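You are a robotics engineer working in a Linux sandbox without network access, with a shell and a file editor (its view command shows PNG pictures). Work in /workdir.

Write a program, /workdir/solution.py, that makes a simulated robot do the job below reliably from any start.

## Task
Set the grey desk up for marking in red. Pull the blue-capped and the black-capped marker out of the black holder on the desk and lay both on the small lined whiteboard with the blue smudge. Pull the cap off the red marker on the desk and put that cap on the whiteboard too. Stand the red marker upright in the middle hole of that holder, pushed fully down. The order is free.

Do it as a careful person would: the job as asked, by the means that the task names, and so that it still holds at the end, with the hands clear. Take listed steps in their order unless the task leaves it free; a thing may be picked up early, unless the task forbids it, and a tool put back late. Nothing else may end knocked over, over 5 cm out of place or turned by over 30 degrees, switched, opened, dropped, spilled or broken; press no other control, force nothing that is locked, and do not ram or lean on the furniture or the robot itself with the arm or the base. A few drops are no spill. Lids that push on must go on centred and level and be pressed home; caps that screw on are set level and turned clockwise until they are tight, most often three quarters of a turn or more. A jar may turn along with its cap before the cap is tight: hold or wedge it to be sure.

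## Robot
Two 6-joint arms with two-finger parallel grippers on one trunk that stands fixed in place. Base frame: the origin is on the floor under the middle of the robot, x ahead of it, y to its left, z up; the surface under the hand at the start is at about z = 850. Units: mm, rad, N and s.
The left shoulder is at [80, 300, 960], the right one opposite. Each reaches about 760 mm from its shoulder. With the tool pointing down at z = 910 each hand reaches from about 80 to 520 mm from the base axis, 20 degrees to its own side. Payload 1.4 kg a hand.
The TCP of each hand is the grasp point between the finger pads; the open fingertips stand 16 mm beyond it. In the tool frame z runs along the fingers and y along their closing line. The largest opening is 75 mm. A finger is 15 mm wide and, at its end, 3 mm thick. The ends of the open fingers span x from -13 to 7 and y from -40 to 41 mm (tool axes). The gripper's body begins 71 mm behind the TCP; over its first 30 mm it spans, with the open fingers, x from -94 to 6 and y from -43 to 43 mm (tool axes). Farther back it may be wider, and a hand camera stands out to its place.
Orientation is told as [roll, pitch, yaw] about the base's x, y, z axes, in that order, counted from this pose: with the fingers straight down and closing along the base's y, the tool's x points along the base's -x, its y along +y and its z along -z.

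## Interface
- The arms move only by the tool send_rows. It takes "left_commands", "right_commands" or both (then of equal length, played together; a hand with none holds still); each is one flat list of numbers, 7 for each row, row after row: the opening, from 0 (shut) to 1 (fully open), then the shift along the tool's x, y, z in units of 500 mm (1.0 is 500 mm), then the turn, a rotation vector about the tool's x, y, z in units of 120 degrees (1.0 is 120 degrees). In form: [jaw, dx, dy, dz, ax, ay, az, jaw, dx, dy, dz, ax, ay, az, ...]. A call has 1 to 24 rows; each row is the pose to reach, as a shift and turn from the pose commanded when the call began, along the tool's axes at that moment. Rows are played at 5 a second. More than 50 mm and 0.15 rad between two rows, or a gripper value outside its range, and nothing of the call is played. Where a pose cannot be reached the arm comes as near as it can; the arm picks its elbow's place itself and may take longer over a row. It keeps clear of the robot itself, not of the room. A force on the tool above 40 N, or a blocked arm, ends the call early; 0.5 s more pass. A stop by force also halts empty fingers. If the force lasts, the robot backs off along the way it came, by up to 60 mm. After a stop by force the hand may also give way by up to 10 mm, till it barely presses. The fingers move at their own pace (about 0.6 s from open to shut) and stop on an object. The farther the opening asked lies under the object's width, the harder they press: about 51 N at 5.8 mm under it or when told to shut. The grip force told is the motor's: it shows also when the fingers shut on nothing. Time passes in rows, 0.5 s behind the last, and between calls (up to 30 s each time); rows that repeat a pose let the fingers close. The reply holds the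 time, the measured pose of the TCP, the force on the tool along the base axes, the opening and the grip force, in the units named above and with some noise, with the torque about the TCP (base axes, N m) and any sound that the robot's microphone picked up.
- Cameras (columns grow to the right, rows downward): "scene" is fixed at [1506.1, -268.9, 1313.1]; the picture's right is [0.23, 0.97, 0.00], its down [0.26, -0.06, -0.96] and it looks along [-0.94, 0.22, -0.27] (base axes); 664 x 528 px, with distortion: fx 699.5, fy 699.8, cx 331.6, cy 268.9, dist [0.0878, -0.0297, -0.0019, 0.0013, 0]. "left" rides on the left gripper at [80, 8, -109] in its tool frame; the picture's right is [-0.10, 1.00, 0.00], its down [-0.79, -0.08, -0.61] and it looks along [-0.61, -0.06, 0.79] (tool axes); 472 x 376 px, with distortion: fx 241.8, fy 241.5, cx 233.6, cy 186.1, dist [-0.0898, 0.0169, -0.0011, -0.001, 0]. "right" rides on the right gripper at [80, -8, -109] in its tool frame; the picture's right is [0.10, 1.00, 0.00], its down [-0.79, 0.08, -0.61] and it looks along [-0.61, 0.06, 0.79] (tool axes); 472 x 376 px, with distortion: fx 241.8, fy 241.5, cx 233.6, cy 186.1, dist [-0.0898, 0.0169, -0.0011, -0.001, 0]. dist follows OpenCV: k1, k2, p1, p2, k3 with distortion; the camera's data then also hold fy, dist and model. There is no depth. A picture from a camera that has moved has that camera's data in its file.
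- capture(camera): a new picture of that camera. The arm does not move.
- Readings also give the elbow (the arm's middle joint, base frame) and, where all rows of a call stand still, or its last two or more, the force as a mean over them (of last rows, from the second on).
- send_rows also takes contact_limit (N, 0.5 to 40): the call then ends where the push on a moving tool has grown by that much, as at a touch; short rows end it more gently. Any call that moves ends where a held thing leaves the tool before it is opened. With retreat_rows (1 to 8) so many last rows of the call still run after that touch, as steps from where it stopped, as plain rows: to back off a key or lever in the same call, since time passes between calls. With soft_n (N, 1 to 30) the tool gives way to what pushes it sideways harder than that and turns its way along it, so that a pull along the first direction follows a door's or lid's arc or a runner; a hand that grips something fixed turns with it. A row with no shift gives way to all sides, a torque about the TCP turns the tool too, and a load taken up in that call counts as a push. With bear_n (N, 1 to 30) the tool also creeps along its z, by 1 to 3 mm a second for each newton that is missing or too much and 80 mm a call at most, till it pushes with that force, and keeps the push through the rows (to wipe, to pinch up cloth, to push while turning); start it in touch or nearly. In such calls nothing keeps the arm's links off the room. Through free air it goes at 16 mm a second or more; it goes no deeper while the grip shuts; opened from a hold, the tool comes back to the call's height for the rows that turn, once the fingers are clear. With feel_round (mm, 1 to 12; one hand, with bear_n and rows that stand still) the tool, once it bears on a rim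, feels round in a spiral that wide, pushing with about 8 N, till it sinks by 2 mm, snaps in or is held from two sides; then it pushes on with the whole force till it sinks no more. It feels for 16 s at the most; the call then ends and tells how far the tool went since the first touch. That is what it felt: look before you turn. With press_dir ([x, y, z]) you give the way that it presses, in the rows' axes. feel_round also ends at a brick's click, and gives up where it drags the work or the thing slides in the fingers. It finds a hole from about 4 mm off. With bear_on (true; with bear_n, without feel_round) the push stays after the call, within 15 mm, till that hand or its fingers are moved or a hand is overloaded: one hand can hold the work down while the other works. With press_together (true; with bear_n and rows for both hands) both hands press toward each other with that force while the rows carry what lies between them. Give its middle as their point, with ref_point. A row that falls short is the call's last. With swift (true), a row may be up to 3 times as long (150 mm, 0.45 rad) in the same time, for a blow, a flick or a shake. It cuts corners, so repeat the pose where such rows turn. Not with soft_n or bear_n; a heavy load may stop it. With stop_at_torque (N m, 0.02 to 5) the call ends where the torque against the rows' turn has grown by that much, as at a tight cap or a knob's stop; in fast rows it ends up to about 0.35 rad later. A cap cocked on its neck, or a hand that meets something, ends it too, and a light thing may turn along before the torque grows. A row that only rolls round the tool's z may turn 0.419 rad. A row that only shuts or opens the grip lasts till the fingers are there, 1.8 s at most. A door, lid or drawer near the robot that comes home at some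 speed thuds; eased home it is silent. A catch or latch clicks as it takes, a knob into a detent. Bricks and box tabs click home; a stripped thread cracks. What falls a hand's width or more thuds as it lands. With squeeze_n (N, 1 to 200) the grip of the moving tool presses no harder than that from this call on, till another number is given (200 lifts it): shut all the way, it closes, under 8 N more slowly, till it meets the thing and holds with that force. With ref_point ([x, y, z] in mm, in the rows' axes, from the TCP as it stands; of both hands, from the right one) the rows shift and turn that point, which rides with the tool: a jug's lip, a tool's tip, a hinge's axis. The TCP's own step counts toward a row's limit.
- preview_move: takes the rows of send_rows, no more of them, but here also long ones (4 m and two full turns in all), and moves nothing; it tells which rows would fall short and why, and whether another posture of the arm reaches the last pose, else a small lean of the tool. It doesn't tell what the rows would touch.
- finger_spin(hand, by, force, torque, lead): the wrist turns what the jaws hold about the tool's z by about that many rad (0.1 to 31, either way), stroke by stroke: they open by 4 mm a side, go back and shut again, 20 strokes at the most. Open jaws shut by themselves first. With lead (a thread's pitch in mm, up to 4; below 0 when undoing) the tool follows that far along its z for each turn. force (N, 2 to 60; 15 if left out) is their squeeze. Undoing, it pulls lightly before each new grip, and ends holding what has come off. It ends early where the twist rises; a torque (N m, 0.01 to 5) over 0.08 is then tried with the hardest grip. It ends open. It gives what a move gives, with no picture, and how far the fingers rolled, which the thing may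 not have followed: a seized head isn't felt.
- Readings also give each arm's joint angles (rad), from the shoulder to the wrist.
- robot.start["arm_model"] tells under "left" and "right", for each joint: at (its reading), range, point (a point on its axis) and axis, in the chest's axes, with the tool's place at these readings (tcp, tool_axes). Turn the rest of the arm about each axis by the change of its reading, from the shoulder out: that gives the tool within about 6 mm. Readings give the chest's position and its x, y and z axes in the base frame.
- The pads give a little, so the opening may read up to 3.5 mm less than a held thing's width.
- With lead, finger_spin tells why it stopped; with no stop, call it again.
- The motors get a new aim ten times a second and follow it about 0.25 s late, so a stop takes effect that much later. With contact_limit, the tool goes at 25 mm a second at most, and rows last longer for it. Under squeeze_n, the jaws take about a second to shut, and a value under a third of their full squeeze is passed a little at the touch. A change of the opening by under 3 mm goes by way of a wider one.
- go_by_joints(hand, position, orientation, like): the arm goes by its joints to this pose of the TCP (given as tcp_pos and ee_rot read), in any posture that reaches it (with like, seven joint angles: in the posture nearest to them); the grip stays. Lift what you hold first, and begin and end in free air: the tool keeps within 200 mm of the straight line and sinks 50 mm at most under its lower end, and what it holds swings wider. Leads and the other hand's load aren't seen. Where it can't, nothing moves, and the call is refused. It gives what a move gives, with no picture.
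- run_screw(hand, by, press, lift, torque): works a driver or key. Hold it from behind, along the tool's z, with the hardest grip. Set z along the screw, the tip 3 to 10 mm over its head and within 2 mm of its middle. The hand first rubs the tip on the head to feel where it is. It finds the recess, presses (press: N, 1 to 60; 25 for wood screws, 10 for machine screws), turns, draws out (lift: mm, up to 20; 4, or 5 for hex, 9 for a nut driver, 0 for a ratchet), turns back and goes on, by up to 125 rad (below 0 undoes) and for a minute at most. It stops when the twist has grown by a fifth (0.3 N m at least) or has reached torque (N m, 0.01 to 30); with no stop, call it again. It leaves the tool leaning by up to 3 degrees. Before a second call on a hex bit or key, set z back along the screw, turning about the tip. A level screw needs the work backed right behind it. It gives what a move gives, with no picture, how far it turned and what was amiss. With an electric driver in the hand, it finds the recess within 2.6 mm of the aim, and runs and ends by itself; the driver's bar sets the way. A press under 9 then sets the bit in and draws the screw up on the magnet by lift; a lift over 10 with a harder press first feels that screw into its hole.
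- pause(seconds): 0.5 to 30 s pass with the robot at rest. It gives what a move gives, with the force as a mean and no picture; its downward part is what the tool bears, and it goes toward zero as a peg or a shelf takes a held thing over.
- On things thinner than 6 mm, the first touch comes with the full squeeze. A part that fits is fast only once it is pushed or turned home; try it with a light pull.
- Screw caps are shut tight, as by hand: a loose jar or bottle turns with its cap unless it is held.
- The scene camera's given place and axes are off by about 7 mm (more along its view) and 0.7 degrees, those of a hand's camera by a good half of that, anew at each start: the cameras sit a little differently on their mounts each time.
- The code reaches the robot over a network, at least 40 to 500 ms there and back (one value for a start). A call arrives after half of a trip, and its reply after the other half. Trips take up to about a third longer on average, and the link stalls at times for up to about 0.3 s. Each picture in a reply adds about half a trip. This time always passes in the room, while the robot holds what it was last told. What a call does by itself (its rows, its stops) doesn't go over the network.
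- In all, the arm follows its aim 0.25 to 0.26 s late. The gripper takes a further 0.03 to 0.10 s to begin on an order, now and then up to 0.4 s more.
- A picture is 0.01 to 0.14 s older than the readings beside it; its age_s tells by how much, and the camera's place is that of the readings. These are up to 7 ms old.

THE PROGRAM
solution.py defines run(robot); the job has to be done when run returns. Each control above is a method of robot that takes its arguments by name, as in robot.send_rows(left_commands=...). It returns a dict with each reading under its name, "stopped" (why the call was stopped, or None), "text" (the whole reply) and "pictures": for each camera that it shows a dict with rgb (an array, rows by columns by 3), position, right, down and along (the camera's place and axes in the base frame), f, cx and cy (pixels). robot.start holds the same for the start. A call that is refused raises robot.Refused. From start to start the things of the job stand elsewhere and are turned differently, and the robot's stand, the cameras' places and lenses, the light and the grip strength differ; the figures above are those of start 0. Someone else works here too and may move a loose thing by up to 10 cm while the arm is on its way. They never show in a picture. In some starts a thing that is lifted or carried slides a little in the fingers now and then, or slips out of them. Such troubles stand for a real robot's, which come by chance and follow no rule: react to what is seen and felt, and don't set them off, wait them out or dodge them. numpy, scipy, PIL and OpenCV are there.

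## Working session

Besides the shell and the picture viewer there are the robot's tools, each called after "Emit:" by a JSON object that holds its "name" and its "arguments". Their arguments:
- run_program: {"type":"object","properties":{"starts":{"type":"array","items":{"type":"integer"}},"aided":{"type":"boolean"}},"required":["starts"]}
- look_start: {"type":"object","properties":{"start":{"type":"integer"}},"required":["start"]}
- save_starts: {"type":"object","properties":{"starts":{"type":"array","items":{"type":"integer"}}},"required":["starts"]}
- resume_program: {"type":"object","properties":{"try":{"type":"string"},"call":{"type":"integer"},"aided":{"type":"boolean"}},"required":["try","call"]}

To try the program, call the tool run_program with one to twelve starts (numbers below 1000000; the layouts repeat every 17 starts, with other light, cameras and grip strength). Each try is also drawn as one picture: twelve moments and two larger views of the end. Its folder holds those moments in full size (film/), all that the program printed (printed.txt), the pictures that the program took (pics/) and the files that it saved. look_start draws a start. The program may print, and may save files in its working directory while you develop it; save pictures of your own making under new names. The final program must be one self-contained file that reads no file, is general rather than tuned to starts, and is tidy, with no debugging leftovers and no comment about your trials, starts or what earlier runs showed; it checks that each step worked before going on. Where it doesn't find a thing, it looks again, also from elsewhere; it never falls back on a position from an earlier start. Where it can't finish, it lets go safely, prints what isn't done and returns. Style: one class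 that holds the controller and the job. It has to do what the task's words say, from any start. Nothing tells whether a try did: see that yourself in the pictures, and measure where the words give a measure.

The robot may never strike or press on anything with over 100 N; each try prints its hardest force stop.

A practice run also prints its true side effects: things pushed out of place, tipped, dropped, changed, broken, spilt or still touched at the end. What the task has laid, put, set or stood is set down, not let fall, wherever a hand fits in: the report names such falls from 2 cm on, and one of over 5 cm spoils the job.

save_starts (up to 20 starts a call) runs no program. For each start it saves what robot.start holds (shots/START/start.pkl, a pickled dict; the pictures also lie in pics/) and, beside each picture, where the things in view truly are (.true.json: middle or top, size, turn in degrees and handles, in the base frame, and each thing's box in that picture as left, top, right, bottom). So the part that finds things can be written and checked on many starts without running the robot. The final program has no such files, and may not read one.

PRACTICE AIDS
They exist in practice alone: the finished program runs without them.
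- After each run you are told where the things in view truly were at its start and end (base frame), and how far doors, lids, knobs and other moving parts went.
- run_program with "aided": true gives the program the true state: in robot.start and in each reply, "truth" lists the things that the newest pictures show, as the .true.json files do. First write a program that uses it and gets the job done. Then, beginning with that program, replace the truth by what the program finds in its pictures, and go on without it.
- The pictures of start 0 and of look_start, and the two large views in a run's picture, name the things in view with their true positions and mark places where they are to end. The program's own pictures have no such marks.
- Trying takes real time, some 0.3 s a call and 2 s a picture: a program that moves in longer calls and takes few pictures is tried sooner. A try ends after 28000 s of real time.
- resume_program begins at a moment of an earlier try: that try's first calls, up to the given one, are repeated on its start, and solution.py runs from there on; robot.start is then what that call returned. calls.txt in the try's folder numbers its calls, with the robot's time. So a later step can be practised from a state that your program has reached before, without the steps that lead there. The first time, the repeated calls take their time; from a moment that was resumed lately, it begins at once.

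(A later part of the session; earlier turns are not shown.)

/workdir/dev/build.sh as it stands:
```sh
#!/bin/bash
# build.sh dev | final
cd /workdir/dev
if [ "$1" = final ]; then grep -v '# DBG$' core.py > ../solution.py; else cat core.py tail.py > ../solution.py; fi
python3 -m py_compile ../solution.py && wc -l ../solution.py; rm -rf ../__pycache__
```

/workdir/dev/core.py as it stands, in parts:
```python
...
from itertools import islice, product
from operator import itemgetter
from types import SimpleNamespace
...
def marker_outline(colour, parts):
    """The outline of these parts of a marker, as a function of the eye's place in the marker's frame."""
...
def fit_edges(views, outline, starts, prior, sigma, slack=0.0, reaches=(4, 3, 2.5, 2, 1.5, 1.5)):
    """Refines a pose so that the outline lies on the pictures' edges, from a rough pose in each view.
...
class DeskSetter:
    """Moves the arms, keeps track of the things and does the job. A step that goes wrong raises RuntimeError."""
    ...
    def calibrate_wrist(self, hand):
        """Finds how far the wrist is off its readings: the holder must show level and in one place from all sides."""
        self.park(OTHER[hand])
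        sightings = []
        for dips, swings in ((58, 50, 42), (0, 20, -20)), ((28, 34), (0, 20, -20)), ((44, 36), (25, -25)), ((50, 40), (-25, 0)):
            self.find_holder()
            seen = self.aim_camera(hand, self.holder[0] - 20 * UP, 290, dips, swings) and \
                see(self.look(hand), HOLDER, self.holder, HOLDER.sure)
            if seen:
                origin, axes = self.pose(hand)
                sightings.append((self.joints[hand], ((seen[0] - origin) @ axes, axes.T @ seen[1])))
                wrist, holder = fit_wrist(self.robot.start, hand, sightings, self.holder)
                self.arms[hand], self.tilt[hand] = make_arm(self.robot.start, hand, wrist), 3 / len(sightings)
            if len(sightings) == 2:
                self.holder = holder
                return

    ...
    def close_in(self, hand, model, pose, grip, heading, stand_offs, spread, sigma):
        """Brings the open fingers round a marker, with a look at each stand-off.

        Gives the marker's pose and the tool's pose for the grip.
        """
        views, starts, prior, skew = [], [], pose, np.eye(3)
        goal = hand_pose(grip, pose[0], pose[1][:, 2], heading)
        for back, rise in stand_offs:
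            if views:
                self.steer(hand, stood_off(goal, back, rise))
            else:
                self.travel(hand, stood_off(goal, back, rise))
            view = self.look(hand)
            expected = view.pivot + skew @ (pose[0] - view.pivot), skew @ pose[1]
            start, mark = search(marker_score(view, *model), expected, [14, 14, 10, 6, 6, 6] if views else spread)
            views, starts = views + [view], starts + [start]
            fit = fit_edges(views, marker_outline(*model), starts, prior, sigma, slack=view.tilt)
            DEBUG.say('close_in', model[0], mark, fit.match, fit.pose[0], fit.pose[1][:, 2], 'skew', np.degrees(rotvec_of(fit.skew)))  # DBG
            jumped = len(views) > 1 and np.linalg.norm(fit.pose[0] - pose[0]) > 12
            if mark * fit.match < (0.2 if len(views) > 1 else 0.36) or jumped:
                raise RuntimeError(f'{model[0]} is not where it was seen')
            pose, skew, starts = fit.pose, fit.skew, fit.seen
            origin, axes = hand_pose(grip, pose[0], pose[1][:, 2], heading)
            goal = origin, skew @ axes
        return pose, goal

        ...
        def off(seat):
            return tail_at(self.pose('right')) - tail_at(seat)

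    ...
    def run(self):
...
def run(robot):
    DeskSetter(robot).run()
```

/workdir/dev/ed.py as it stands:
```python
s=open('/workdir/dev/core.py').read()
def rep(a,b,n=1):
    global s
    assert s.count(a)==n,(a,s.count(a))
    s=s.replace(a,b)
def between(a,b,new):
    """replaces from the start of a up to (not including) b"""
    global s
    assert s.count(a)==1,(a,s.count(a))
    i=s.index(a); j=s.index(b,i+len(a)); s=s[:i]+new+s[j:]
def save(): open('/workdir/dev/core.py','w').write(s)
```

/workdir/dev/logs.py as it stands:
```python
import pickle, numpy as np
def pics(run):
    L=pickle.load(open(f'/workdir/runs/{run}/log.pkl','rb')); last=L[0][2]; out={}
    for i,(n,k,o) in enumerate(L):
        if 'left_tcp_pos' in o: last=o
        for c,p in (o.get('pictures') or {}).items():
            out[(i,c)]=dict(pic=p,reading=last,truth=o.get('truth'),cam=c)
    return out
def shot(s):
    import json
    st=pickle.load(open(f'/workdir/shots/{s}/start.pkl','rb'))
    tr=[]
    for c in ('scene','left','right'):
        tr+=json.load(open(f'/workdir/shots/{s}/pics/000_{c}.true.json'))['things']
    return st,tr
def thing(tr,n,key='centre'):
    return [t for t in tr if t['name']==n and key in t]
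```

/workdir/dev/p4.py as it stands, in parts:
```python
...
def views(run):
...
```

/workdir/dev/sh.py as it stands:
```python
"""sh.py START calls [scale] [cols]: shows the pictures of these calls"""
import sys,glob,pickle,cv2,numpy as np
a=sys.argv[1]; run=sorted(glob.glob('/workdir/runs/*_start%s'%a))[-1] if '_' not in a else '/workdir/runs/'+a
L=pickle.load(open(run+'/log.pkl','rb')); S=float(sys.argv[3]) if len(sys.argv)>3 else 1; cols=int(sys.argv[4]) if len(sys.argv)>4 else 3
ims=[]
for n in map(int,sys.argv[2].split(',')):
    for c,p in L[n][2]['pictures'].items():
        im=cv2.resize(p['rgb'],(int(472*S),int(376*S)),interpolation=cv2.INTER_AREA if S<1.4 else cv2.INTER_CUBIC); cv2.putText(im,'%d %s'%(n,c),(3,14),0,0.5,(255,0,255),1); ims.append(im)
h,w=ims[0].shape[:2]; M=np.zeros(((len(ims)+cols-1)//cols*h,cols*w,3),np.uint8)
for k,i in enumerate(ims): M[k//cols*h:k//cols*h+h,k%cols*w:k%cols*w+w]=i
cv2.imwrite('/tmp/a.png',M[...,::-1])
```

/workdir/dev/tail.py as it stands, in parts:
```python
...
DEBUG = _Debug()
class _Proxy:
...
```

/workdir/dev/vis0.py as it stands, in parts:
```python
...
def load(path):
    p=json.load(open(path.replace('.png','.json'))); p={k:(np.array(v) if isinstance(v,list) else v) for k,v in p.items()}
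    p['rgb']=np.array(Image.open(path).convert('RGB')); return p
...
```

```bash
cd /workdir; grep -v 'steer\|travel' runs/015_start98/debug.txt | cut -c1-190 | head -150
```

```text
        T blue marker [550.0, 7.0, 948.0] yaw -90.0 tilt 0
        T lap whiteboard [456.0, 301.0, 852.0] yaw -172.0 tilt 0
        T black marker [550.0, -70.0, 948.0] yaw -50.0 tilt 0
        T red marker [469.0, -84.0, 856.0] yaw 0.0 tilt 89
        T desk marker holder [550.0, -20.0, 881.0] yaw -90.0 tilt 0
[0] mount left [  72.76    6.26 -106.34] 0.93
[0] mount right [  79.52   -8.14 -110.85] 0.90
[0] ===== get to know the desk
[1] holder 0.27 [538.72 -15.88 910.06] -0.85
[4] holder 0.53 [555.02 -22.93 927.55] -1.27
[5] holder 0.25 [529.79 -14.37 906.78] -2.34
[7] lying blue 0.00 0.01 [ 522.15 -138.53  858.58] [-0.86  0.51 -0.  ]
[7] holder 0.34 [565.4  -18.38 918.49] 3.26
[7] standing blue [0.   0.   0.98]
[8] holder 0.23 [529.97 -14.38 906.84] -2.34
[8] holder 0.25 [530.01 -14.4  906.85] -2.33
[10] holder 0.54 [556.87 -24.94 927.37] -1.50
[11] holder 0.25 [529.75 -14.35 906.76] -2.30
[13] lying black 0.78 0.24 [703.45 103.02 858.54] [-0.91 -0.42  0.  ]
[13] holder 0.14 [554.86  -8.91 916.74] -16.42
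[16] lying black 0.80 0.26 [632.6   51.23 857.18] [ 0.01 -1.    0.02]
[16] holder 0.56 [550.97 -36.05 918.83] 2.17
[16] standing black [0.94 0.77]
[18] holder 0.25 [538.24 -15.77 909.88] -0.91
[18] holder 0.26 [538.25 -15.78 909.88] -0.91
[20] holder 0.55 [556.1  -21.54 927.01] -1.48
[20] wrist right [ 3.33 -0.02  0.03 -3.72 -6.16  0.04] [-0.04 -0.06  0.67 -0.14  0.27  0.01]
[21] holder 0.24 [529.51 -14.31 906.68] -2.31
[21] holder 0.25 [529.57 -14.31 906.7 ] -2.27
[23] holder 0.57 [552.63 -32.77 915.69] -1.03
[25] holder 0.60 [554.44 -34.35 915.5 ] -1.54
[25] wrist right [ 3.61 -0.23 -0.93  0.54  0.06  0.39] [-0.21  0.35  0.42 -0.59  0.43  0.16  0.21 -0.35  0.5   0.27  0.25 -0.08]
[27] holder 0.23 [530.62 -14.53 907.08] -2.27
[27] holder 0.25 [530.56 -14.53 907.06] -2.27
[29] holder 0.54 [552.19 -32.59 913.93] -0.40
[32] holder 0.52 [551.45 -39.62 921.07] 1.77
[32] wrist left [ 1.36  1.02 -2.6  -0.77 -2.62  0.3 ] [-0.01 -0.03  0.35  0.18  0.21  0.06]
[33] holder 0.23 [530.41 -14.48 907.  ] -2.24
[33] holder 0.25 [530.26 -14.46 906.95] -2.27
[37] holder 0.56 [553.09 -33.6  913.11] -0.43
[39] holder 0.63 [554.16 -33.83 913.8 ] 0.20
[39] wrist left [ 1.39  0.91 -3.19 -0.84 -1.7  -0.02] [-0.37 -0.19  0.34  0.31  0.02 -0.2   0.36  0.17  0.4   0.02  0.66  0.2 ]
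[40] holder 0.25 [530.03 -14.41 906.87] -2.35
[40] ===== lay blue on the whiteboard
[41] whiteboard 0.57 [447.97 316.8  850.4 ] 6.45
[44] whiteboard 0.75 [459.85 301.86 852.18] 7.49
[45] holder 0.23 [530.03 -14.41 906.87] -2.29
[45] holder 0.24 [530.04 -14.42 906.88] -2.32
[48] holder 0.56 [551.66 -31.82 913.67] -0.15
[49] holder 0.25 [529.73 -14.33 906.76] -2.30
[51] lying blue 0.52 0.49 [762.13  59.55 859.8 ] [ 0.4  -0.92  0.01]
[51] holder 0.54 [551.98 -32.1  913.52] -0.20
[51] standing blue [0. 1.]
[55] close_in blue 1.00 0.67 [551.89   6.4  955.3 ] [ 0. -0.  1.] skew [ 0.11 -0.16 -0.  ]
[57] close_in blue 1.00 0.68 [552.5   10.31 955.01] [-0.   -0.02  1.  ] skew [-0.57  0.01 -1.36]
[59] close_in blue 1.00 0.53 [550.95   9.53 954.12] [ 0.   -0.04  1.  ] skew [-1.4  -0.14  0.1 ]
        T blue marker [551.0, 9.0, 948.0] yaw -94.0 tilt 0
        T blue marker [551.0, 7.0, 1000.0] yaw -94.0 tilt 0
        T blue marker [505.0, 34.0, 1020.0] yaw -95.0 tilt 0
[64] whiteboard 0.51 [449.96 316.5  850.53] 6.74
[64] whiteboard 0.57 [448.04 316.84 850.38] 6.48
[65] grip blue 0.96 0.37 0.60 [-2.79  0.06 11.27] [-0.93  0.   -0.37] was [0. 0. 9.] [-0.95 -0.   -0.31] slid [-2.79  0.06 11.27] [-0.93  0.   -0.37]
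        T blue marker [444.0, 296.0, 896.0] yaw -31.0 tilt 92
[67] whiteboard 0.36 [450.91 316.25 850.7 ] 6.74
[67] whiteboard 0.37 [330.07 350.98 814.12] 4.59
[68] grip blue 0.96 0.63 0.63 [-2.72  0.   11.84] [-0.92  0.   -0.39] was [-2.79  0.   11.27] [-0.93  0.   -0.37] slid [-2.63 -0.   11.79] [-0.92  0.   -0.39]
        T blue marker [442.0, 295.0, 874.0] yaw -31.0 tilt 93
        T blue marker [442.0, 295.0, 871.0] yaw -31.0 tilt 93
        T blue marker [443.0, 295.0, 867.0] yaw -31.0 tilt 93
        T blue marker [443.0, 295.0, 865.0] yaw -31.0 tilt 93
        T blue marker [443.0, 294.0, 861.0] yaw -29.0 tilt 89
[75] ===== lay black on the whiteboard
[76] whiteboard 0.50 [447.68 317.17 849.86] 6.72
[76] whiteboard 0.50 [448.09 317.   850.  ] 6.72
[77] holder 0.35 [531.82 -14.46 907.49] -2.14
[77] holder 0.36 [531.78 -14.45 907.48] -2.15
[78] holder 0.36 [531.61 -14.4  907.41] -2.12
[78] standing black [0.93 0.46 0.46]
[81] close_in black 1.00 0.77 [551.59 -69.68 958.04] [ 0.01 -0.01  1.  ] skew [0.29 0.18 0.01]
[83] close_in black 0.98 0.78 [551.55 -70.17 956.12] [ 0. -0.  1.] skew [-0.26 -0.73  0.17]
[85] close_in black 0.86 0.57 [552.5  -70.59 956.71] [-0.01  0.01  1.  ] skew [ 0.09 -0.59 -0.04]
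        T black marker [549.0, -70.0, 998.0] yaw -50.0 tilt 1
        T black marker [509.0, -39.0, 1017.0] yaw -50.0 tilt 1
[90] whiteboard 0.51 [450.12 316.4  850.6 ] 6.72
[90] whiteboard 0.51 [449.98 316.46 850.55] 6.73
[91] grip black 0.80 0.60 0.60 [-2.08  0.07  9.93] [-0.95  0.   -0.32] was [0. 0. 9.] [-0.95 -0.   -0.31] slid [-2.06  0.07  9.95] [-0.95  0.   -0.32]
        T black marker [501.0, 303.0, 899.0] yaw -31.0 tilt 90
[93] whiteboard 0.44 [450.88 316.03 851.06] 6.68
[93] whiteboard 0.45 [358.22 340.56 825.41] 3.75
[94] grip black 0.85 0.68 0.68 [-1.95  0.19 10.76] [-0.94  0.   -0.34] was [-2.08  0.    9.93] [-0.95  0.   -0.32] slid [-1.91  0.19 10.76] [-0.94  0.   -0.34]
        T black marker [502.0, 301.0, 874.0] yaw -34.0 tilt 92
        T black marker [502.0, 301.0, 871.0] yaw -34.0 tilt 92
        T black marker [503.0, 301.0, 868.0] yaw -34.0 tilt 92
        T black marker [503.0, 302.0, 865.0] yaw -34.0 tilt 92
        T black marker [505.0, 300.0, 861.0] yaw -28.0 tilt 89
[101] ===== pull the cap off red
[102] holder 0.46 [539.47 -15.86 910.36] -1.50
[103] holder 0.47 [538.55 -15.71 910.02] -2.14
[103] standing red [0. 0. 0.]
[106] lying red 0.99 0.80 [473.71 -81.72 857.26] [-0.02  1.    0.02]
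[109] close_in red 1.00 0.74 [470.84 -77.63 857.73] [-0.01  1.    0.02] skew [ 0.18  0.   -0.  ]
[111] close_in red 1.00 0.67 [471.47 -79.45 857.92] [-0.01  1.   -0.01] skew [ 1.85  0.6  -0.08]
        T red marker [460.0, -85.0, 880.0] yaw 1.0 tilt 91
[120] grip red 0.97 0.71 0.71 [ 2.04 -0.51 12.07] [-0.99 -0.   -0.12] was [ 2.96  0.   10.47] [-0.99 -0.   -0.16] slid [ 2.03 -0.51 12.11] [-0.99 -0.   -0.12]
        T red marker [447.0, 0.0, 1075.0] yaw -57.0 tilt 1
[123] grip red 0.97 0.62 0.62 [ 1.78 -0.11 12.13] [-0.99  0.   -0.12] was [ 2.04 -0.   12.07] [-0.99 -0.   -0.12] slid [ 1.78 -0.1  12.16] [-0.99  0.   -0.12]
[125] close_in red 0.88 0.76 [ 447.6     2.3  1081.11] [-0.02 -0.01  1.  ] skew [ 0.18 -0.08  0.02]
[127] close_in red 0.84 0.79 [ 447.89    5.57 1080.89] [ 0.   -0.03  1.  ] skew [ 0.61 -0.36 -1.23]
[129] close_in red 0.84 0.57 [ 445.41    9.21 1080.19] [ 0.03 -0.06  1.  ] skew [ 0.96 -0.5  -1.  ]
   !! [132] heard: pop
        T red marker [430.0, -9.0, 1000.0] yaw -57.0 tilt 13
        T marker cap [443.0, -1.0, 1216.0] yaw -58.0 tilt 15
[132] pull 14 158.00
        T marker cap [413.0, 63.0, 1221.0] yaw -58.0 tilt 15
[133] ===== lay cap on the whiteboard
        T red marker [445.0, -296.0, 967.0] yaw -122.0 tilt 27
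[135] whiteboard 0.50 [449.48 316.63 850.39] 6.72
[135] whiteboard 0.51 [449.04 316.78 850.25] 6.72
[136] grip cap 0.98 0.26 0.32 [0.09 0.55 6.62] [-1.   -0.01 -0.09] was [1.99 0.   6.17] [-1.   -0.   -0.09] slid [-1.03  0.48  9.67] [-1.   -0.   -0.01]
        T marker cap [397.0, 339.0, 891.0] yaw 69.0 tilt 84
[138] whiteboard 0.48 [448.49 316.86 850.12] 6.75
[138] whiteboard 0.49 [448.08 317.02 849.98] 6.74
[139] grip cap 0.97 0.25 0.30 [0.57 0.27 6.89] [-1.   -0.   -0.09] was [1.99 0.   6.17] [-1.   -0.   -0.09] slid [-0.71  0.15 10.11] [-1.   -0.   -0.07]
        T marker cap [398.0, 339.0, 869.0] yaw 67.0 tilt 84
        T marker cap [397.0, 339.0, 864.0] yaw 68.0 tilt 84
        T marker cap [397.0, 339.0, 862.0] yaw 101.0 tilt 90
[145] ===== stand red in the middle hole
[146] grip red 0.99 0.66 0.65 [ 1.42  0.32 13.02] [-0.99  0.   -0.14] was [ 1.78 -0.   12.13] [-0.99  0.   -0.12] slid [ 1.38  0.28 13.22] [-0.99  0.   -0.15]
[147] holder 0.46 [538.85 -15.78 910.13] -2.37
        T red marker [539.0, -18.0, 1013.0] yaw -94.0 tilt 2
[152] holder 0.47 [538.34 -15.67 909.94] -2.66
[153] holder 0.80 [549.78 -34.13 914.82] -1.12
[153] sight 2 1.00 0.60 tail [-10.41  12.18  34.39] axis [-0.    0.03  1.  ] c66 [-10.61  14.3  100.35]
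        T red marker [548.0, -31.0, 996.0] yaw -94.0 tilt 1
[155] holder 0.47 [537.91 -15.61 909.78] -2.62
[156] holder 0.78 [550.07 -34.39 915.02] -1.16
[156] sight 2 1.00 0.54 tail [-3.36  1.28 18.16] axis [0.01 0.   1.  ] c66 [-2.41  1.52 84.15]
        T red marker [552.0, -32.0, 988.0] yaw -93.0 tilt 1
        T red marker [552.0, -31.0, 986.0] yaw -93.0 tilt 1
        T red marker [552.0, -32.0, 982.0] yaw -93.0 tilt 1
        T red marker [551.0, -33.0, 978.0] yaw -93.0 tilt 2
        T red marker [554.0, -32.0, 985.0] yaw -93.0 tilt 1
        T red marker [552.0, -34.0, 979.0] yaw -94.0 tilt 1
        T red marker [551.0, -33.0, 972.0] yaw -93.0 tilt 2
[163] entered [-1.15 -0.78 -6.69]
        T red marker [551.0, -33.0, 958.0] yaw -93.0 tilt 2
        T red marker [551.0, -33.0, 953.0] yaw -93.0 tilt 2
        T red marker [551.0, -33.0, 950.0] yaw -93.0 tilt 2
        T red marker [551.0, -33.0, 948.0] yaw -93.0 tilt 1
[171] holder 0.36 [538.17 -15.65 909.83] -2.61
```

View /workdir/runs/015_start98/film.png

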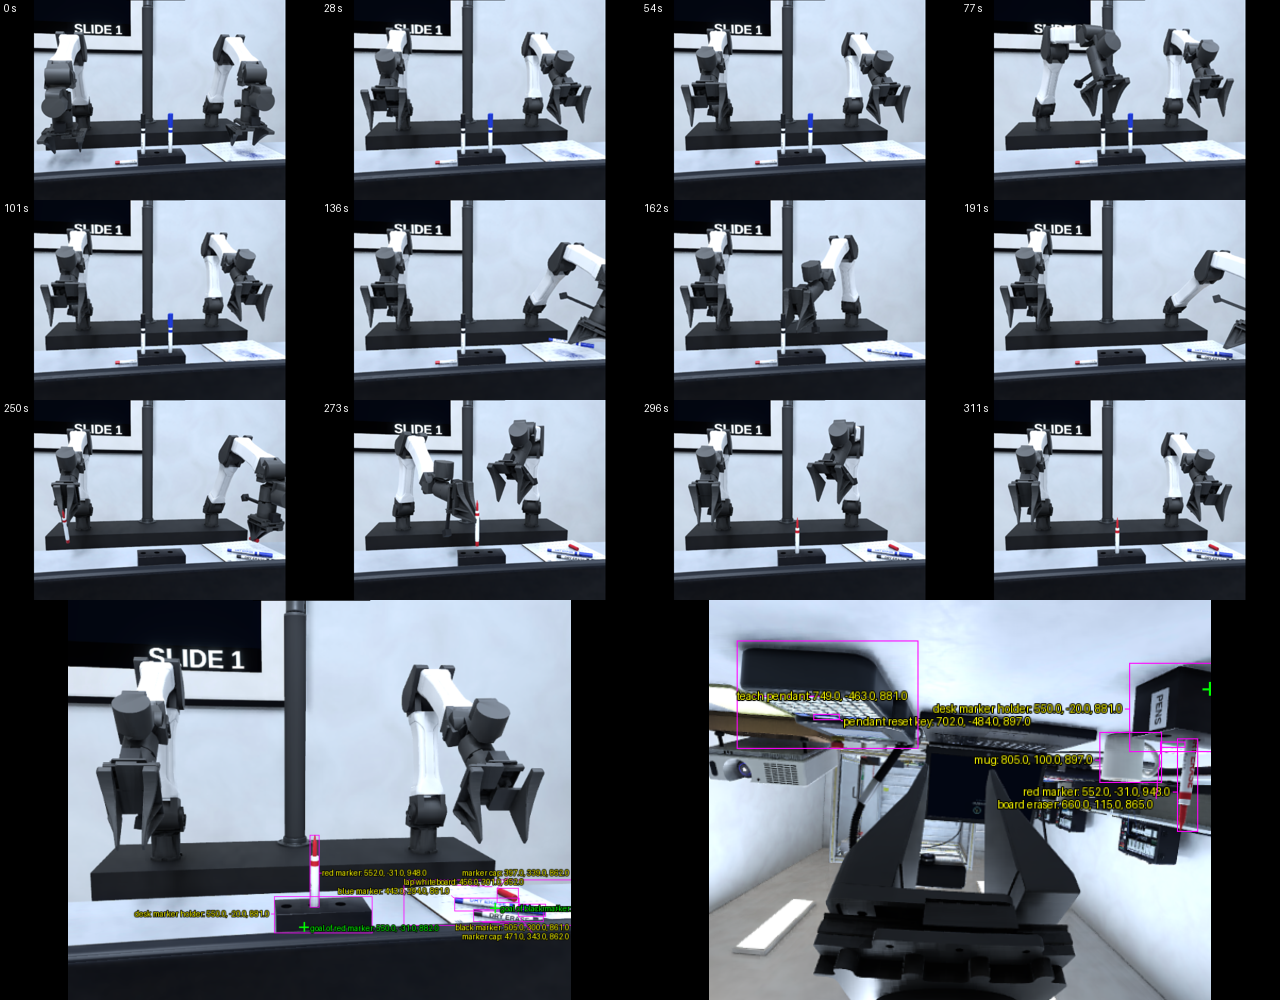

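```bash
cd /workdir; grep -v 'steer\|travel' runs/015_start102/debug.txt | cut -c1-190 | sed -n '/lay black/,/pull the cap/p' | head -70
```

```text
[52] ===== lay black on the whiteboard
[53] whiteboard 0.79 [468.09 178.11 844.73] 88.51
[54] holder 0.73 [604.81 -88.73 903.13] 0.53
[55] holder 0.73 [604.98 -88.78 903.22] 0.51
[55] standing black [0.87 0.54 0.58]
[59] close_in black 1.00 0.66 [ 603.7  -121.37  959.  ] [ 0.01 -0.01  1.  ] skew [0.12 0.17 0.16]
[61] close_in black 1.00 0.65 [ 604.87 -118.21  956.54] [ 0.02 -0.02  1.  ] skew [-1.02 -0.44 -1.37]
[63] close_in black 0.88 0.12 [ 610.37 -111.57  956.72] [-0.01 -0.03  1.  ] skew [ 2.34 -2.63 -6.34]
Could not lay black on the whiteboard: black is not where it was seen.
[64] ===== lay black on the whiteboard
[65] whiteboard 0.92 [468.32 178.12 844.86] 88.49
[66] holder 0.72 [604.55 -88.65 903.01] 0.64
[70] lying black 0.84 0.30 [741.99 -68.85 857.03] [ 0.86  0.51 -0.03]
[70] holder 0.58 [597.73 -82.16 914.9 ] 0.59
[70] standing black [0.96 0.34 0.43]
[73] close_in black 1.00 0.72 [ 604.33 -121.02  958.77] [ 0.01 -0.01  1.  ] skew [0.13 0.68 0.17]
[75] close_in black 1.00 0.68 [ 604.6  -119.6   957.38] [ 0.01 -0.01  1.  ] skew [-0.53  0.19 -0.45]
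[77] close_in black 0.86 0.66 [ 604.16 -120.83  957.61] [ 0.01 -0.01  1.  ] skew [-0.42  0.26  0.49]
        T black marker [602.0, -118.0, 949.0] yaw -57.0 tilt 1
        T black marker [599.0, -121.0, 995.0] yaw -57.0 tilt 1
        T black marker [558.0, -90.0, 1016.0] yaw -57.0 tilt 0
[82] whiteboard 0.92 [468.39 178.15 844.88] 88.49
[83] grip black 0.81 0.55 0.55 [-3.48  0.05 10.19] [-0.93  0.   -0.36] was [0. 0. 9.] [-0.95 -0.   -0.31] slid [-3.33  0.01 10.18] [-0.93  0.   -0.37]
        T black marker [406.0, 217.0, 894.0] yaw 179.0 tilt 90
[85] whiteboard 0.83 [468.05 178.21 844.74] 88.51
[86] grip black 0.84 0.73 0.73 [-3.29 -0.01 10.67] [-0.92  0.   -0.38] was [-3.48  0.   10.19] [-0.93  0.   -0.36] slid [-3.16  0.02 10.51] [-0.92  0.   -0.39]
        T black marker [410.0, 219.0, 875.0] yaw 176.0 tilt 91
        T black marker [410.0, 218.0, 872.0] yaw 176.0 tilt 91
        T black marker [411.0, 218.0, 870.0] yaw 176.0 tilt 91
        T black marker [411.0, 218.0, 865.0] yaw 176.0 tilt 91
        T black marker [411.0, 218.0, 863.0] yaw 176.0 tilt 91
        T black marker [410.0, 218.0, 861.0] yaw -177.0 tilt 89
[94] ===== pull the cap off red
```

```bash
cd /workdir; for s in 98 99 102 103 106 107 108 109; do echo == $s; grep 'wrist\|entered\|pull 1\|pull 2\|mount' runs/015_start$s/debug.txt | cut -c1-170; done
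```

```text
== 98
[0] mount left [  72.76    6.26 -106.34] 0.93
[0] mount right [  79.52   -8.14 -110.85] 0.90
[20] wrist right [ 3.33 -0.02  0.03 -3.72 -6.16  0.04] [-0.04 -0.06  0.67 -0.14  0.27  0.01]
[25] wrist right [ 3.61 -0.23 -0.93  0.54  0.06  0.39] [-0.21  0.35  0.42 -0.59  0.43  0.16  0.21 -0.35  0.5   0.27  0.25 -0.08]
[32] wrist left [ 1.36  1.02 -2.6  -0.77 -2.62  0.3 ] [-0.01 -0.03  0.35  0.18  0.21  0.06]
[39] wrist left [ 1.39  0.91 -3.19 -0.84 -1.7  -0.02] [-0.37 -0.19  0.34  0.31  0.02 -0.2   0.36  0.17  0.4   0.02  0.66  0.2 ]
[132] pull 14 158.00
[163] entered [-1.15 -0.78 -6.69]
== 99
[0] mount left [  76.78   -0.45 -110.86] 0.89
[0] mount right [  83.93   -9.95 -111.9 ] 0.80
[9] wrist right [-0.32  0.67 -0.03  1.89 -8.64  0.23] [ 0.02 -0.08  0.55 -0.11  0.54  0.05]
[13] wrist right [ -0.32   0.75   0.05   1.62 -10.22   0.45] [ 0.15  0.25  0.56 -0.12  0.52 -0.35 -0.14 -0.36  0.02  0.09  0.06  0.44]
[20] wrist left [ -6.14   2.09   3.35   3.5  -10.43  -0.42] [ 0.03 -0.1   0.41  0.36  0.54 -0.08]
[113] pull 14 162.73
[144] entered [-1.43  0.89 -8.23]
== 102
[0] mount left [  77.16    7.05 -110.31] 0.90
[0] mount right [  82.    -10.22 -107.81] 0.90
[11] wrist right [ 1.86 -3.07  2.25 -0.16  7.69 -0.14] [-0.    0.07  0.44 -0.28  0.35 -0.03]
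[14] wrist right [ 1.87 -3.67  2.09 -2.34  8.37  0.18] [ 0.18  0.26  0.41  0.12  0.53  0.15 -0.2  -0.17  0.09 -0.53 -0.09 -0.11]
[19] wrist left [ 5.03  0.98 -2.91  1.46  4.74  0.18] [0.01 0.05 0.79 0.26 0.55 0.04]
[124] pull 14 169.02
[155] entered [ 0.5   0.1  -4.12]
== 103
[0] mount left [  79.57   10.81 -107.86] 0.91
[0] mount right [  81.18   -6.79 -111.32] 0.89
[8] wrist right [ 2.42  0.13  0.97  6.28 -1.98  0.22] [ 0.06 -0.02  0.05  0.02 -0.01  0.04]
[11] wrist right [ 2.52  0.08  0.94  6.27 -1.75  0.14] [ 0.05 -0.1  -0.04  0.03  0.12  0.17  0.01  0.08  0.54 -0.11  0.34 -0.14]
[16] wrist left [-0.64  0.27  0.67  5.23 -2.74 -0.17] [ 0.05 -0.03  0.29  0.19  0.29 -0.03]
[105] pull 14 162.99
[135] entered [ 0.14  1.56 -7.05]
== 106
[0] mount left [  77.66    8.77 -106.47] 0.91
[0] mount right [  83.77  -11.17 -116.52] 0.90
[11] wrist right [-3.21 -0.05  2.08 21.12  5.68  0.28] [ 0.17  0.06  0.8  -0.32  1.1   0.06]
[14] wrist right [-3.06 -0.5   2.13 19.74  5.71  0.73] [ 0.24  0.26  0.57 -0.01  1.43 -0.12 -0.07 -0.2   0.25 -0.39 -0.03  0.27]
[19] wrist left [ 0.49 -1.81 -1.12 16.15  1.33 -0.02] [ 0.14  0.01  0.57  0.27  0.54 -0.  ]
[107] pull 14 181.61
[139] entered [ 0.9  -0.32 -5.15]
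== 107
[0] mount left [  79.11    7.64 -111.07] 0.94
[0] mount right [  77.12   -9.86 -112.22] 0.91
[8] wrist right [-0.35  2.59 -0.52 13.58 -2.65  0.24] [ 0.12 -0.03  0.3   0.03  0.3   0.05]
[11] wrist right [-0.49  2.67 -1.38 15.02 -2.55  0.95] [-0.14  0.15  0.46 -0.49 -0.09  0.04  0.27 -0.18  0.08  0.44  0.61  0.14]
[16] wrist left [ 1.67  0.01 -3.59  7.42 -6.49  0.44] [ 0.07 -0.06  0.44  0.17  0.37  0.09]
[19] wrist left [ 1.71 -0.01 -3.53  8.46 -6.38  0.62] [-0.19 -0.06  0.4   0.15  0.44  0.12  0.27 -0.01  0.57  0.34  0.33 -0.  ]
[102] pull 14 169.56
[133] entered [-1.22 -0.12 -8.03]
== 108
[0] mount left [  84.13    5.37 -111.41] 0.90
[0] mount right [  74.93   -7.67 -109.81] 0.93
[8] wrist right [ 0.54  1.07 -2.49 -5.3  -2.78 -0.25] [-0.05 -0.03  0.05  0.05  0.02 -0.05]
[11] wrist right [ 0.27  1.02 -3.16 -3.82 -1.99  0.17] [-0.32  0.03  0.31 -0.14 -0.42  0.19  0.28 -0.05  0.2   0.1   0.97 -0.15]
[16] wrist left [-0.39 -0.91  1.65 -7.58 -3.15  0.09] [-0.07 -0.03  0.5   0.41  0.36  0.02]
[19] wrist left [ -0.19  -1.67   1.16 -11.36  -2.27  -0.78] [ 0.27 -0.41  0.24  0.36  0.71  0.01 -0.39  0.38  0.75 -0.02 -0.03 -0.16]
[106] pull 14 168.49
[135] entered [-0.27  0.25 -7.98]
== 109
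[0] mount left [  78.32   10.37 -110.09] 0.93
[0] mount right [  82.17   -8.55 -110.14] 0.94
[8] wrist right [ 0.71  0.77 -3.   16.12 -5.96 -0.14] [ 0.14 -0.06  0.39  0.03  0.33 -0.03]
[11] wrist right [ 0.74  0.87 -3.41 16.79 -6.3   0.29] [-0.21  0.08  0.39 -0.31  0.21 -0.05  0.36 -0.14  0.5   0.15  0.61  0.11]
[16] wrist left [-0.43 -0.98 -1.52 14.16 -8.89  0.21] [ 0.13 -0.08  0.22  0.14  0.29  0.04]
[19] wrist left [ -0.46  -0.98  -1.88  15.69 -10.1    0.  ] [-0.17  0.08  0.27  0.29  0.12 -0.18  0.31 -0.18  0.41  0.05  0.56  0.18]
[109] pull 14 173.80
[138] entered [-0.96  0.8  -6.19]
```

```bash
cd /workdir/dev; cat replay.py off.py; grep -v 'steer' ../runs/015_start102/debug.txt | sed -n 8,45p | cut -c1-170; python3 sh.py 102 59,61,63,73,75,77 1.0 3
```

```text
"""replay.py RUN [first last]: runs core.py on a try's log and draws the fits of these calls"""
from off import *
import off
import glob
run=sorted(glob.glob('/workdir/runs/*_start%s'%sys.argv[1]))[-1]
L=pickle.load(open(run+'/log.pkl','rb'))
want=[int(a) for a in sys.argv[2].split(',')] if len(sys.argv)>2 else []
S=float(sys.argv[3]) if len(sys.argv)>3 else 2
ims=[]
def draw(n,views,outline,poses,seen,match):
    if n not in want: return
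    for v,e,p in list(zip(views,seen,poses))[-2:]:
        im=cv2.resize((255*(v.rgb/255.)**.7).astype(np.uint8),None,fx=S,fy=S,interpolation=cv2.INTER_CUBIC)
        uv=pixels(v,placed(e.points,*p))
        for u,w in zip(uv,e.strength): cv2.circle(im,tuple(np.int32(np.round((u+.5)*S-.5))),1,(0,255,0) if w>.3 else (255,0,255),-1)
        c=np.clip((np.median(uv,0)*S).astype(int),[300,280],[im.shape[1]-300,im.shape[0]-280])
        ims.append(label(np.ascontiguousarray(im[max(c[1]-280,0):c[1]+280,max(c[0]-300,0):c[0]+300]),'%d %.2f'%(n,match)))
DEBUG.draw=draw
class Replay(Fake):
    i=0
    def __getattr__(s,name):
        def call(**k):
            s.i+=1
            if s.i>=len(L) or L[s.i][0]!=name or (name=='capture' and L[s.i][1]!=k) or (want and s.i>max(want)): raise KeyboardInterrupt
            return L[s.i][2]
        return call
try: DeskSetter(off._Proxy(Replay(L[0][2]))).run()
except KeyboardInterrupt: print('ended at',DEBUG.n)
if ims: sheet(ims,3)
import sys, pickle, json, numpy as np, importlib.util, cv2
src=open('/workdir/dev/core.py').read()+open('/workdir/dev/tail.py').read()
exec(compile(src,'/workdir/solution.py','exec'))
from logs import *
class Fake:
    Refused=type('Refused',(Exception,),{}); replay=True
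    def __init__(s,st): s.start=st
def setup(s):
    st,tr=shot(s); D=DeskSetter(Fake(st))
    h=np.array(thing(tr,'desk marker holder')[0]['centre'])
    D.holder=(np.array([h[0],h[1]-11.5,HOLDER_TOP]),np.eye(3))
    b=thing(tr,'lap whiteboard')[0]; D.board=(np.r_[b['centre'][:2],BOARD_TOP],facing(UP,direction(b['yaw'])))
    for hd in OTHER: D.mount[hd]=(np.array([80,8*(1 if hd=='left' else -1),-109.]),np.eye(3))
    return D,tr
def sheet(ims,cols,out='/tmp/a.png'):
    h=max(i.shape[0] for i in ims); w=max(i.shape[1] for i in ims)
    M=np.zeros(((len(ims)+cols-1)//cols*h,cols*w,3),np.uint8)
    for k,i in enumerate(ims): M[k//cols*h:k//cols*h+i.shape[0],k%cols*w:k%cols*w+i.shape[1]]=i
    cv2.imwrite(out,M[...,::-1])
def label(im,t): cv2.putText(im,t,(3,14),0,0.45,(255,0,255),1); return im
[0] ===== get to know the desk
[1] holder 0.60 [603.61 -88.39 902.61] 0.40
[2] holder 0.60 [603.51 -88.38 902.58] 0.39
[2] standing blue [0. 0. 1.]
[3] holder 0.60 [603.71 -88.41 902.67] 0.42
[4] holder 0.59 [603.54 -88.36 902.58] 0.45
[4] standing black [0.87 0.54]
[5] travel left [440. 300. 980.] err [-0.4  0.  -0.4] route 29 14.10 262.17
[6] holder 0.59 [603.61 -88.39 902.62] 0.43
[7] travel right [ 515.47 -111.71 1033.68] err [1.93 0.7  0.22] route 29 12.50 53.18
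[8] holder 0.32 [617.95 -78.06 913.37] 3.28
[9] holder 0.59 [603.34 -88.36 902.49] 0.39
[10] travel right [ 485.77 -123.15 1007.55] err [-1.47 -0.15 -2.15] route 0 138.12 50.83
[11] holder 0.59 [610.69 -81.75 924.41] -0.10
[11] wrist right [ 1.86 -3.07  2.25 -0.16  7.69 -0.14] [-0.    0.07  0.44 -0.28  0.35 -0.03]
[12] holder 0.59 [603.47 -88.37 902.55] 0.44
[13] travel right [ 525.08 -158.83 1023.43] err [-0.97  0.85  1.87] route 0 127.39 49.59
[14] holder 0.56 [601.59 -82.07 911.69] 0.09
[14] wrist right [ 1.87 -3.67  2.09 -2.34  8.37  0.18] [ 0.18  0.26  0.41  0.12  0.53  0.15 -0.2  -0.17  0.09 -0.53 -0.09 -0.11]
[15] travel right [ 440. -300.  980.] err [ 1.94 -1.44  0.51] route 0 97.49 54.97
[16] holder 0.59 [603.7  -88.44 902.67] 0.42
[17] holder 0.59 [603.66 -88.37 902.63] 0.44
[18] travel left [ 498.75  -22.04 1002.39] err [0.15 1.04 2.3 ] route 3 96.78 73.48
[19] holder 0.61 [601.12 -96.85 941.81] 2.25
[19] wrist left [ 5.03  0.98 -2.91  1.46  4.74  0.18] [0.01 0.05 0.79 0.26 0.55 0.04]
[20] holder 0.59 [603.5  -88.37 902.56] 0.48
[21] holder 0.59 [603.52 -88.41 902.59] 0.47
[22] holder 0.59 [603.26 -88.33 902.45] 0.46
[22] ===== lay blue on the whiteboard
[23] whiteboard 0.94 [468.28 178.11 844.85] 88.49
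[24] holder 0.59 [603.84 -88.47 902.62] 0.51
[25] holder 0.59 [603.81 -88.48 902.6 ] 0.46
[25] standing blue [0. 1.]
[27] travel left [ 517.      7.16 1031.68] err [-0.02 -0.75 -3.79] route 0 111.91 60.79
[28] close_in blue 0.99 0.78 [606.39 -42.41 955.97] [ 0. -0.  1.] skew [-0.41 -0.49  0.32]
[30] close_in blue 1.00 0.68 [604.15 -44.42 955.52] [ 0.02 -0.    1.  ] skew [-0.16 -0.72  1.62]
[32] close_in blue 0.98 0.46 [603.34 -47.55 956.23] [ 0. -0.  1.] skew [-0.62 -0.05  4.1 ]
        T blue marker [600.0, -43.0, 1001.0] yaw -90.0 tilt 0
```

View /tmp/a.png

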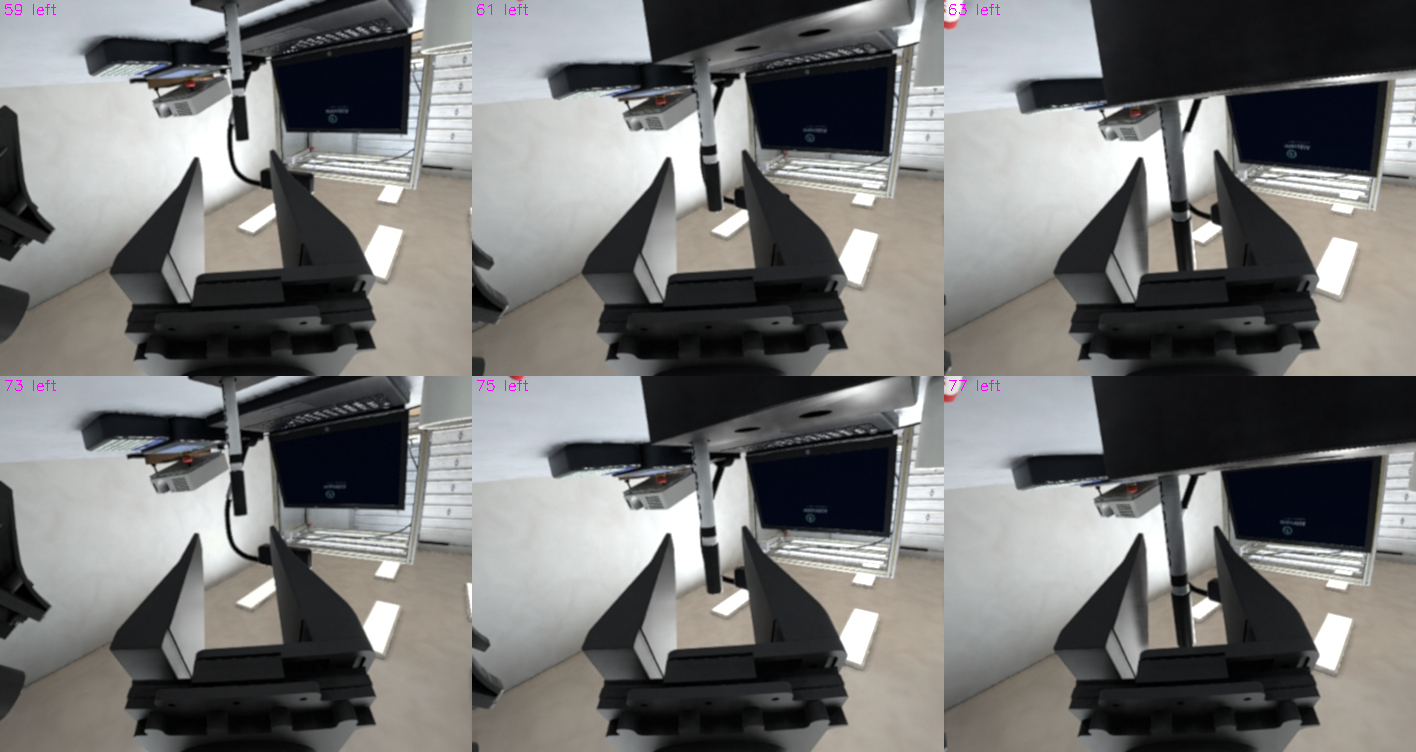

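```bash
cd /workdir/dev; cp core.py core_v4.py; python3 - <<'E'
from ed import *
rep("""            views, starts = views + [view], starts + [start]
            fit = fit_edges(views, marker_outline(*model), starts, prior, sigma, slack=view.tilt)
""","""            views.append(view)
            fit = max((fit_edges(views, marker_outline(*model), starts + [guess], prior, sigma, slack=view.tilt)
                       for guess in [start] + [expected] * bool(starts)), key=attrgetter('match'))
""")
rep("from operator import itemgetter","from operator import attrgetter, itemgetter")
rep("((44, 36), (25, -25)), ((50, 40), (-25, 0)):","((44, 36, 28), (25, -25)), ((50, 40, 22), (-25, 0)):")
save()
E
./build.sh dev; python3 - <<'E' 2>&1 | tail -12
import sys; sys.argv=['x','102']
src=open('/workdir/dev/core.py').read().replace("((44, 36, 28), (25, -25)), ((50, 40, 22), (-25, 0)):","((44, 36), (25, -25)), ((50, 40), (-25, 0)):")
open('/tmp/core_t.py','w').write(src)
o=open('/workdir/dev/off.py').read().replace('/workdir/dev/core.py','/tmp/core_t.py')
sys.path.insert(0,'/workdir/dev')
exec(o)
import glob
L=pickle.load(open('/workdir/runs/015_start102/log.pkl','rb'))
class Replay(Fake):
    i=0
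    def __getattr__(s,name):
        def call(**k):
            s.i+=1
            if s.i>=len(L) or L[s.i][0]!=name or s.i>63: raise KeyboardInterrupt
            return L[s.i][2]
        return call
try: DeskSetter(_Proxy(Replay(L[0][2]))).run()
except KeyboardInterrupt: print('ended at',DEBUG.n)
E
```

```text
1408 ../solution.py
[52] ===== lay black on the whiteboard
[53] whiteboard 0.79 [468.09 178.11 844.73] 88.51
[54] holder 0.73 [604.81 -88.73 903.13] 0.53
[55] holder 0.73 [604.98 -88.78 903.22] 0.51
[55] standing black [0.87 0.54 0.58]
[58] travel left [ 524.44  -62.19 1031.68] err [-1.71  0.08  0.95] route 51 32.86 69.39
[59] close_in black 1.00 0.66 [ 603.7  -121.37  959.  ] [ 0.01 -0.01  1.  ] skew [0.12 0.17 0.16]
[60] steer left [563.85 -89.38 976.44] err [-0.09  1.32  5.9 ] 0.00
[61] close_in black 1.00 0.65 [ 604.87 -118.21  956.54] [ 0.02 -0.02  1.  ] skew [-1.02 -0.44 -1.37]
[62] steer left [ 598.26 -112.88  959.52] err [-0.25  0.17 -1.78] 0.00
[63] close_in black 0.88 0.67 [ 604.21 -120.27  957.38] [ 0.   -0.01  1.  ] skew [-0.77 -0.06  0.18]
ended at 63
```

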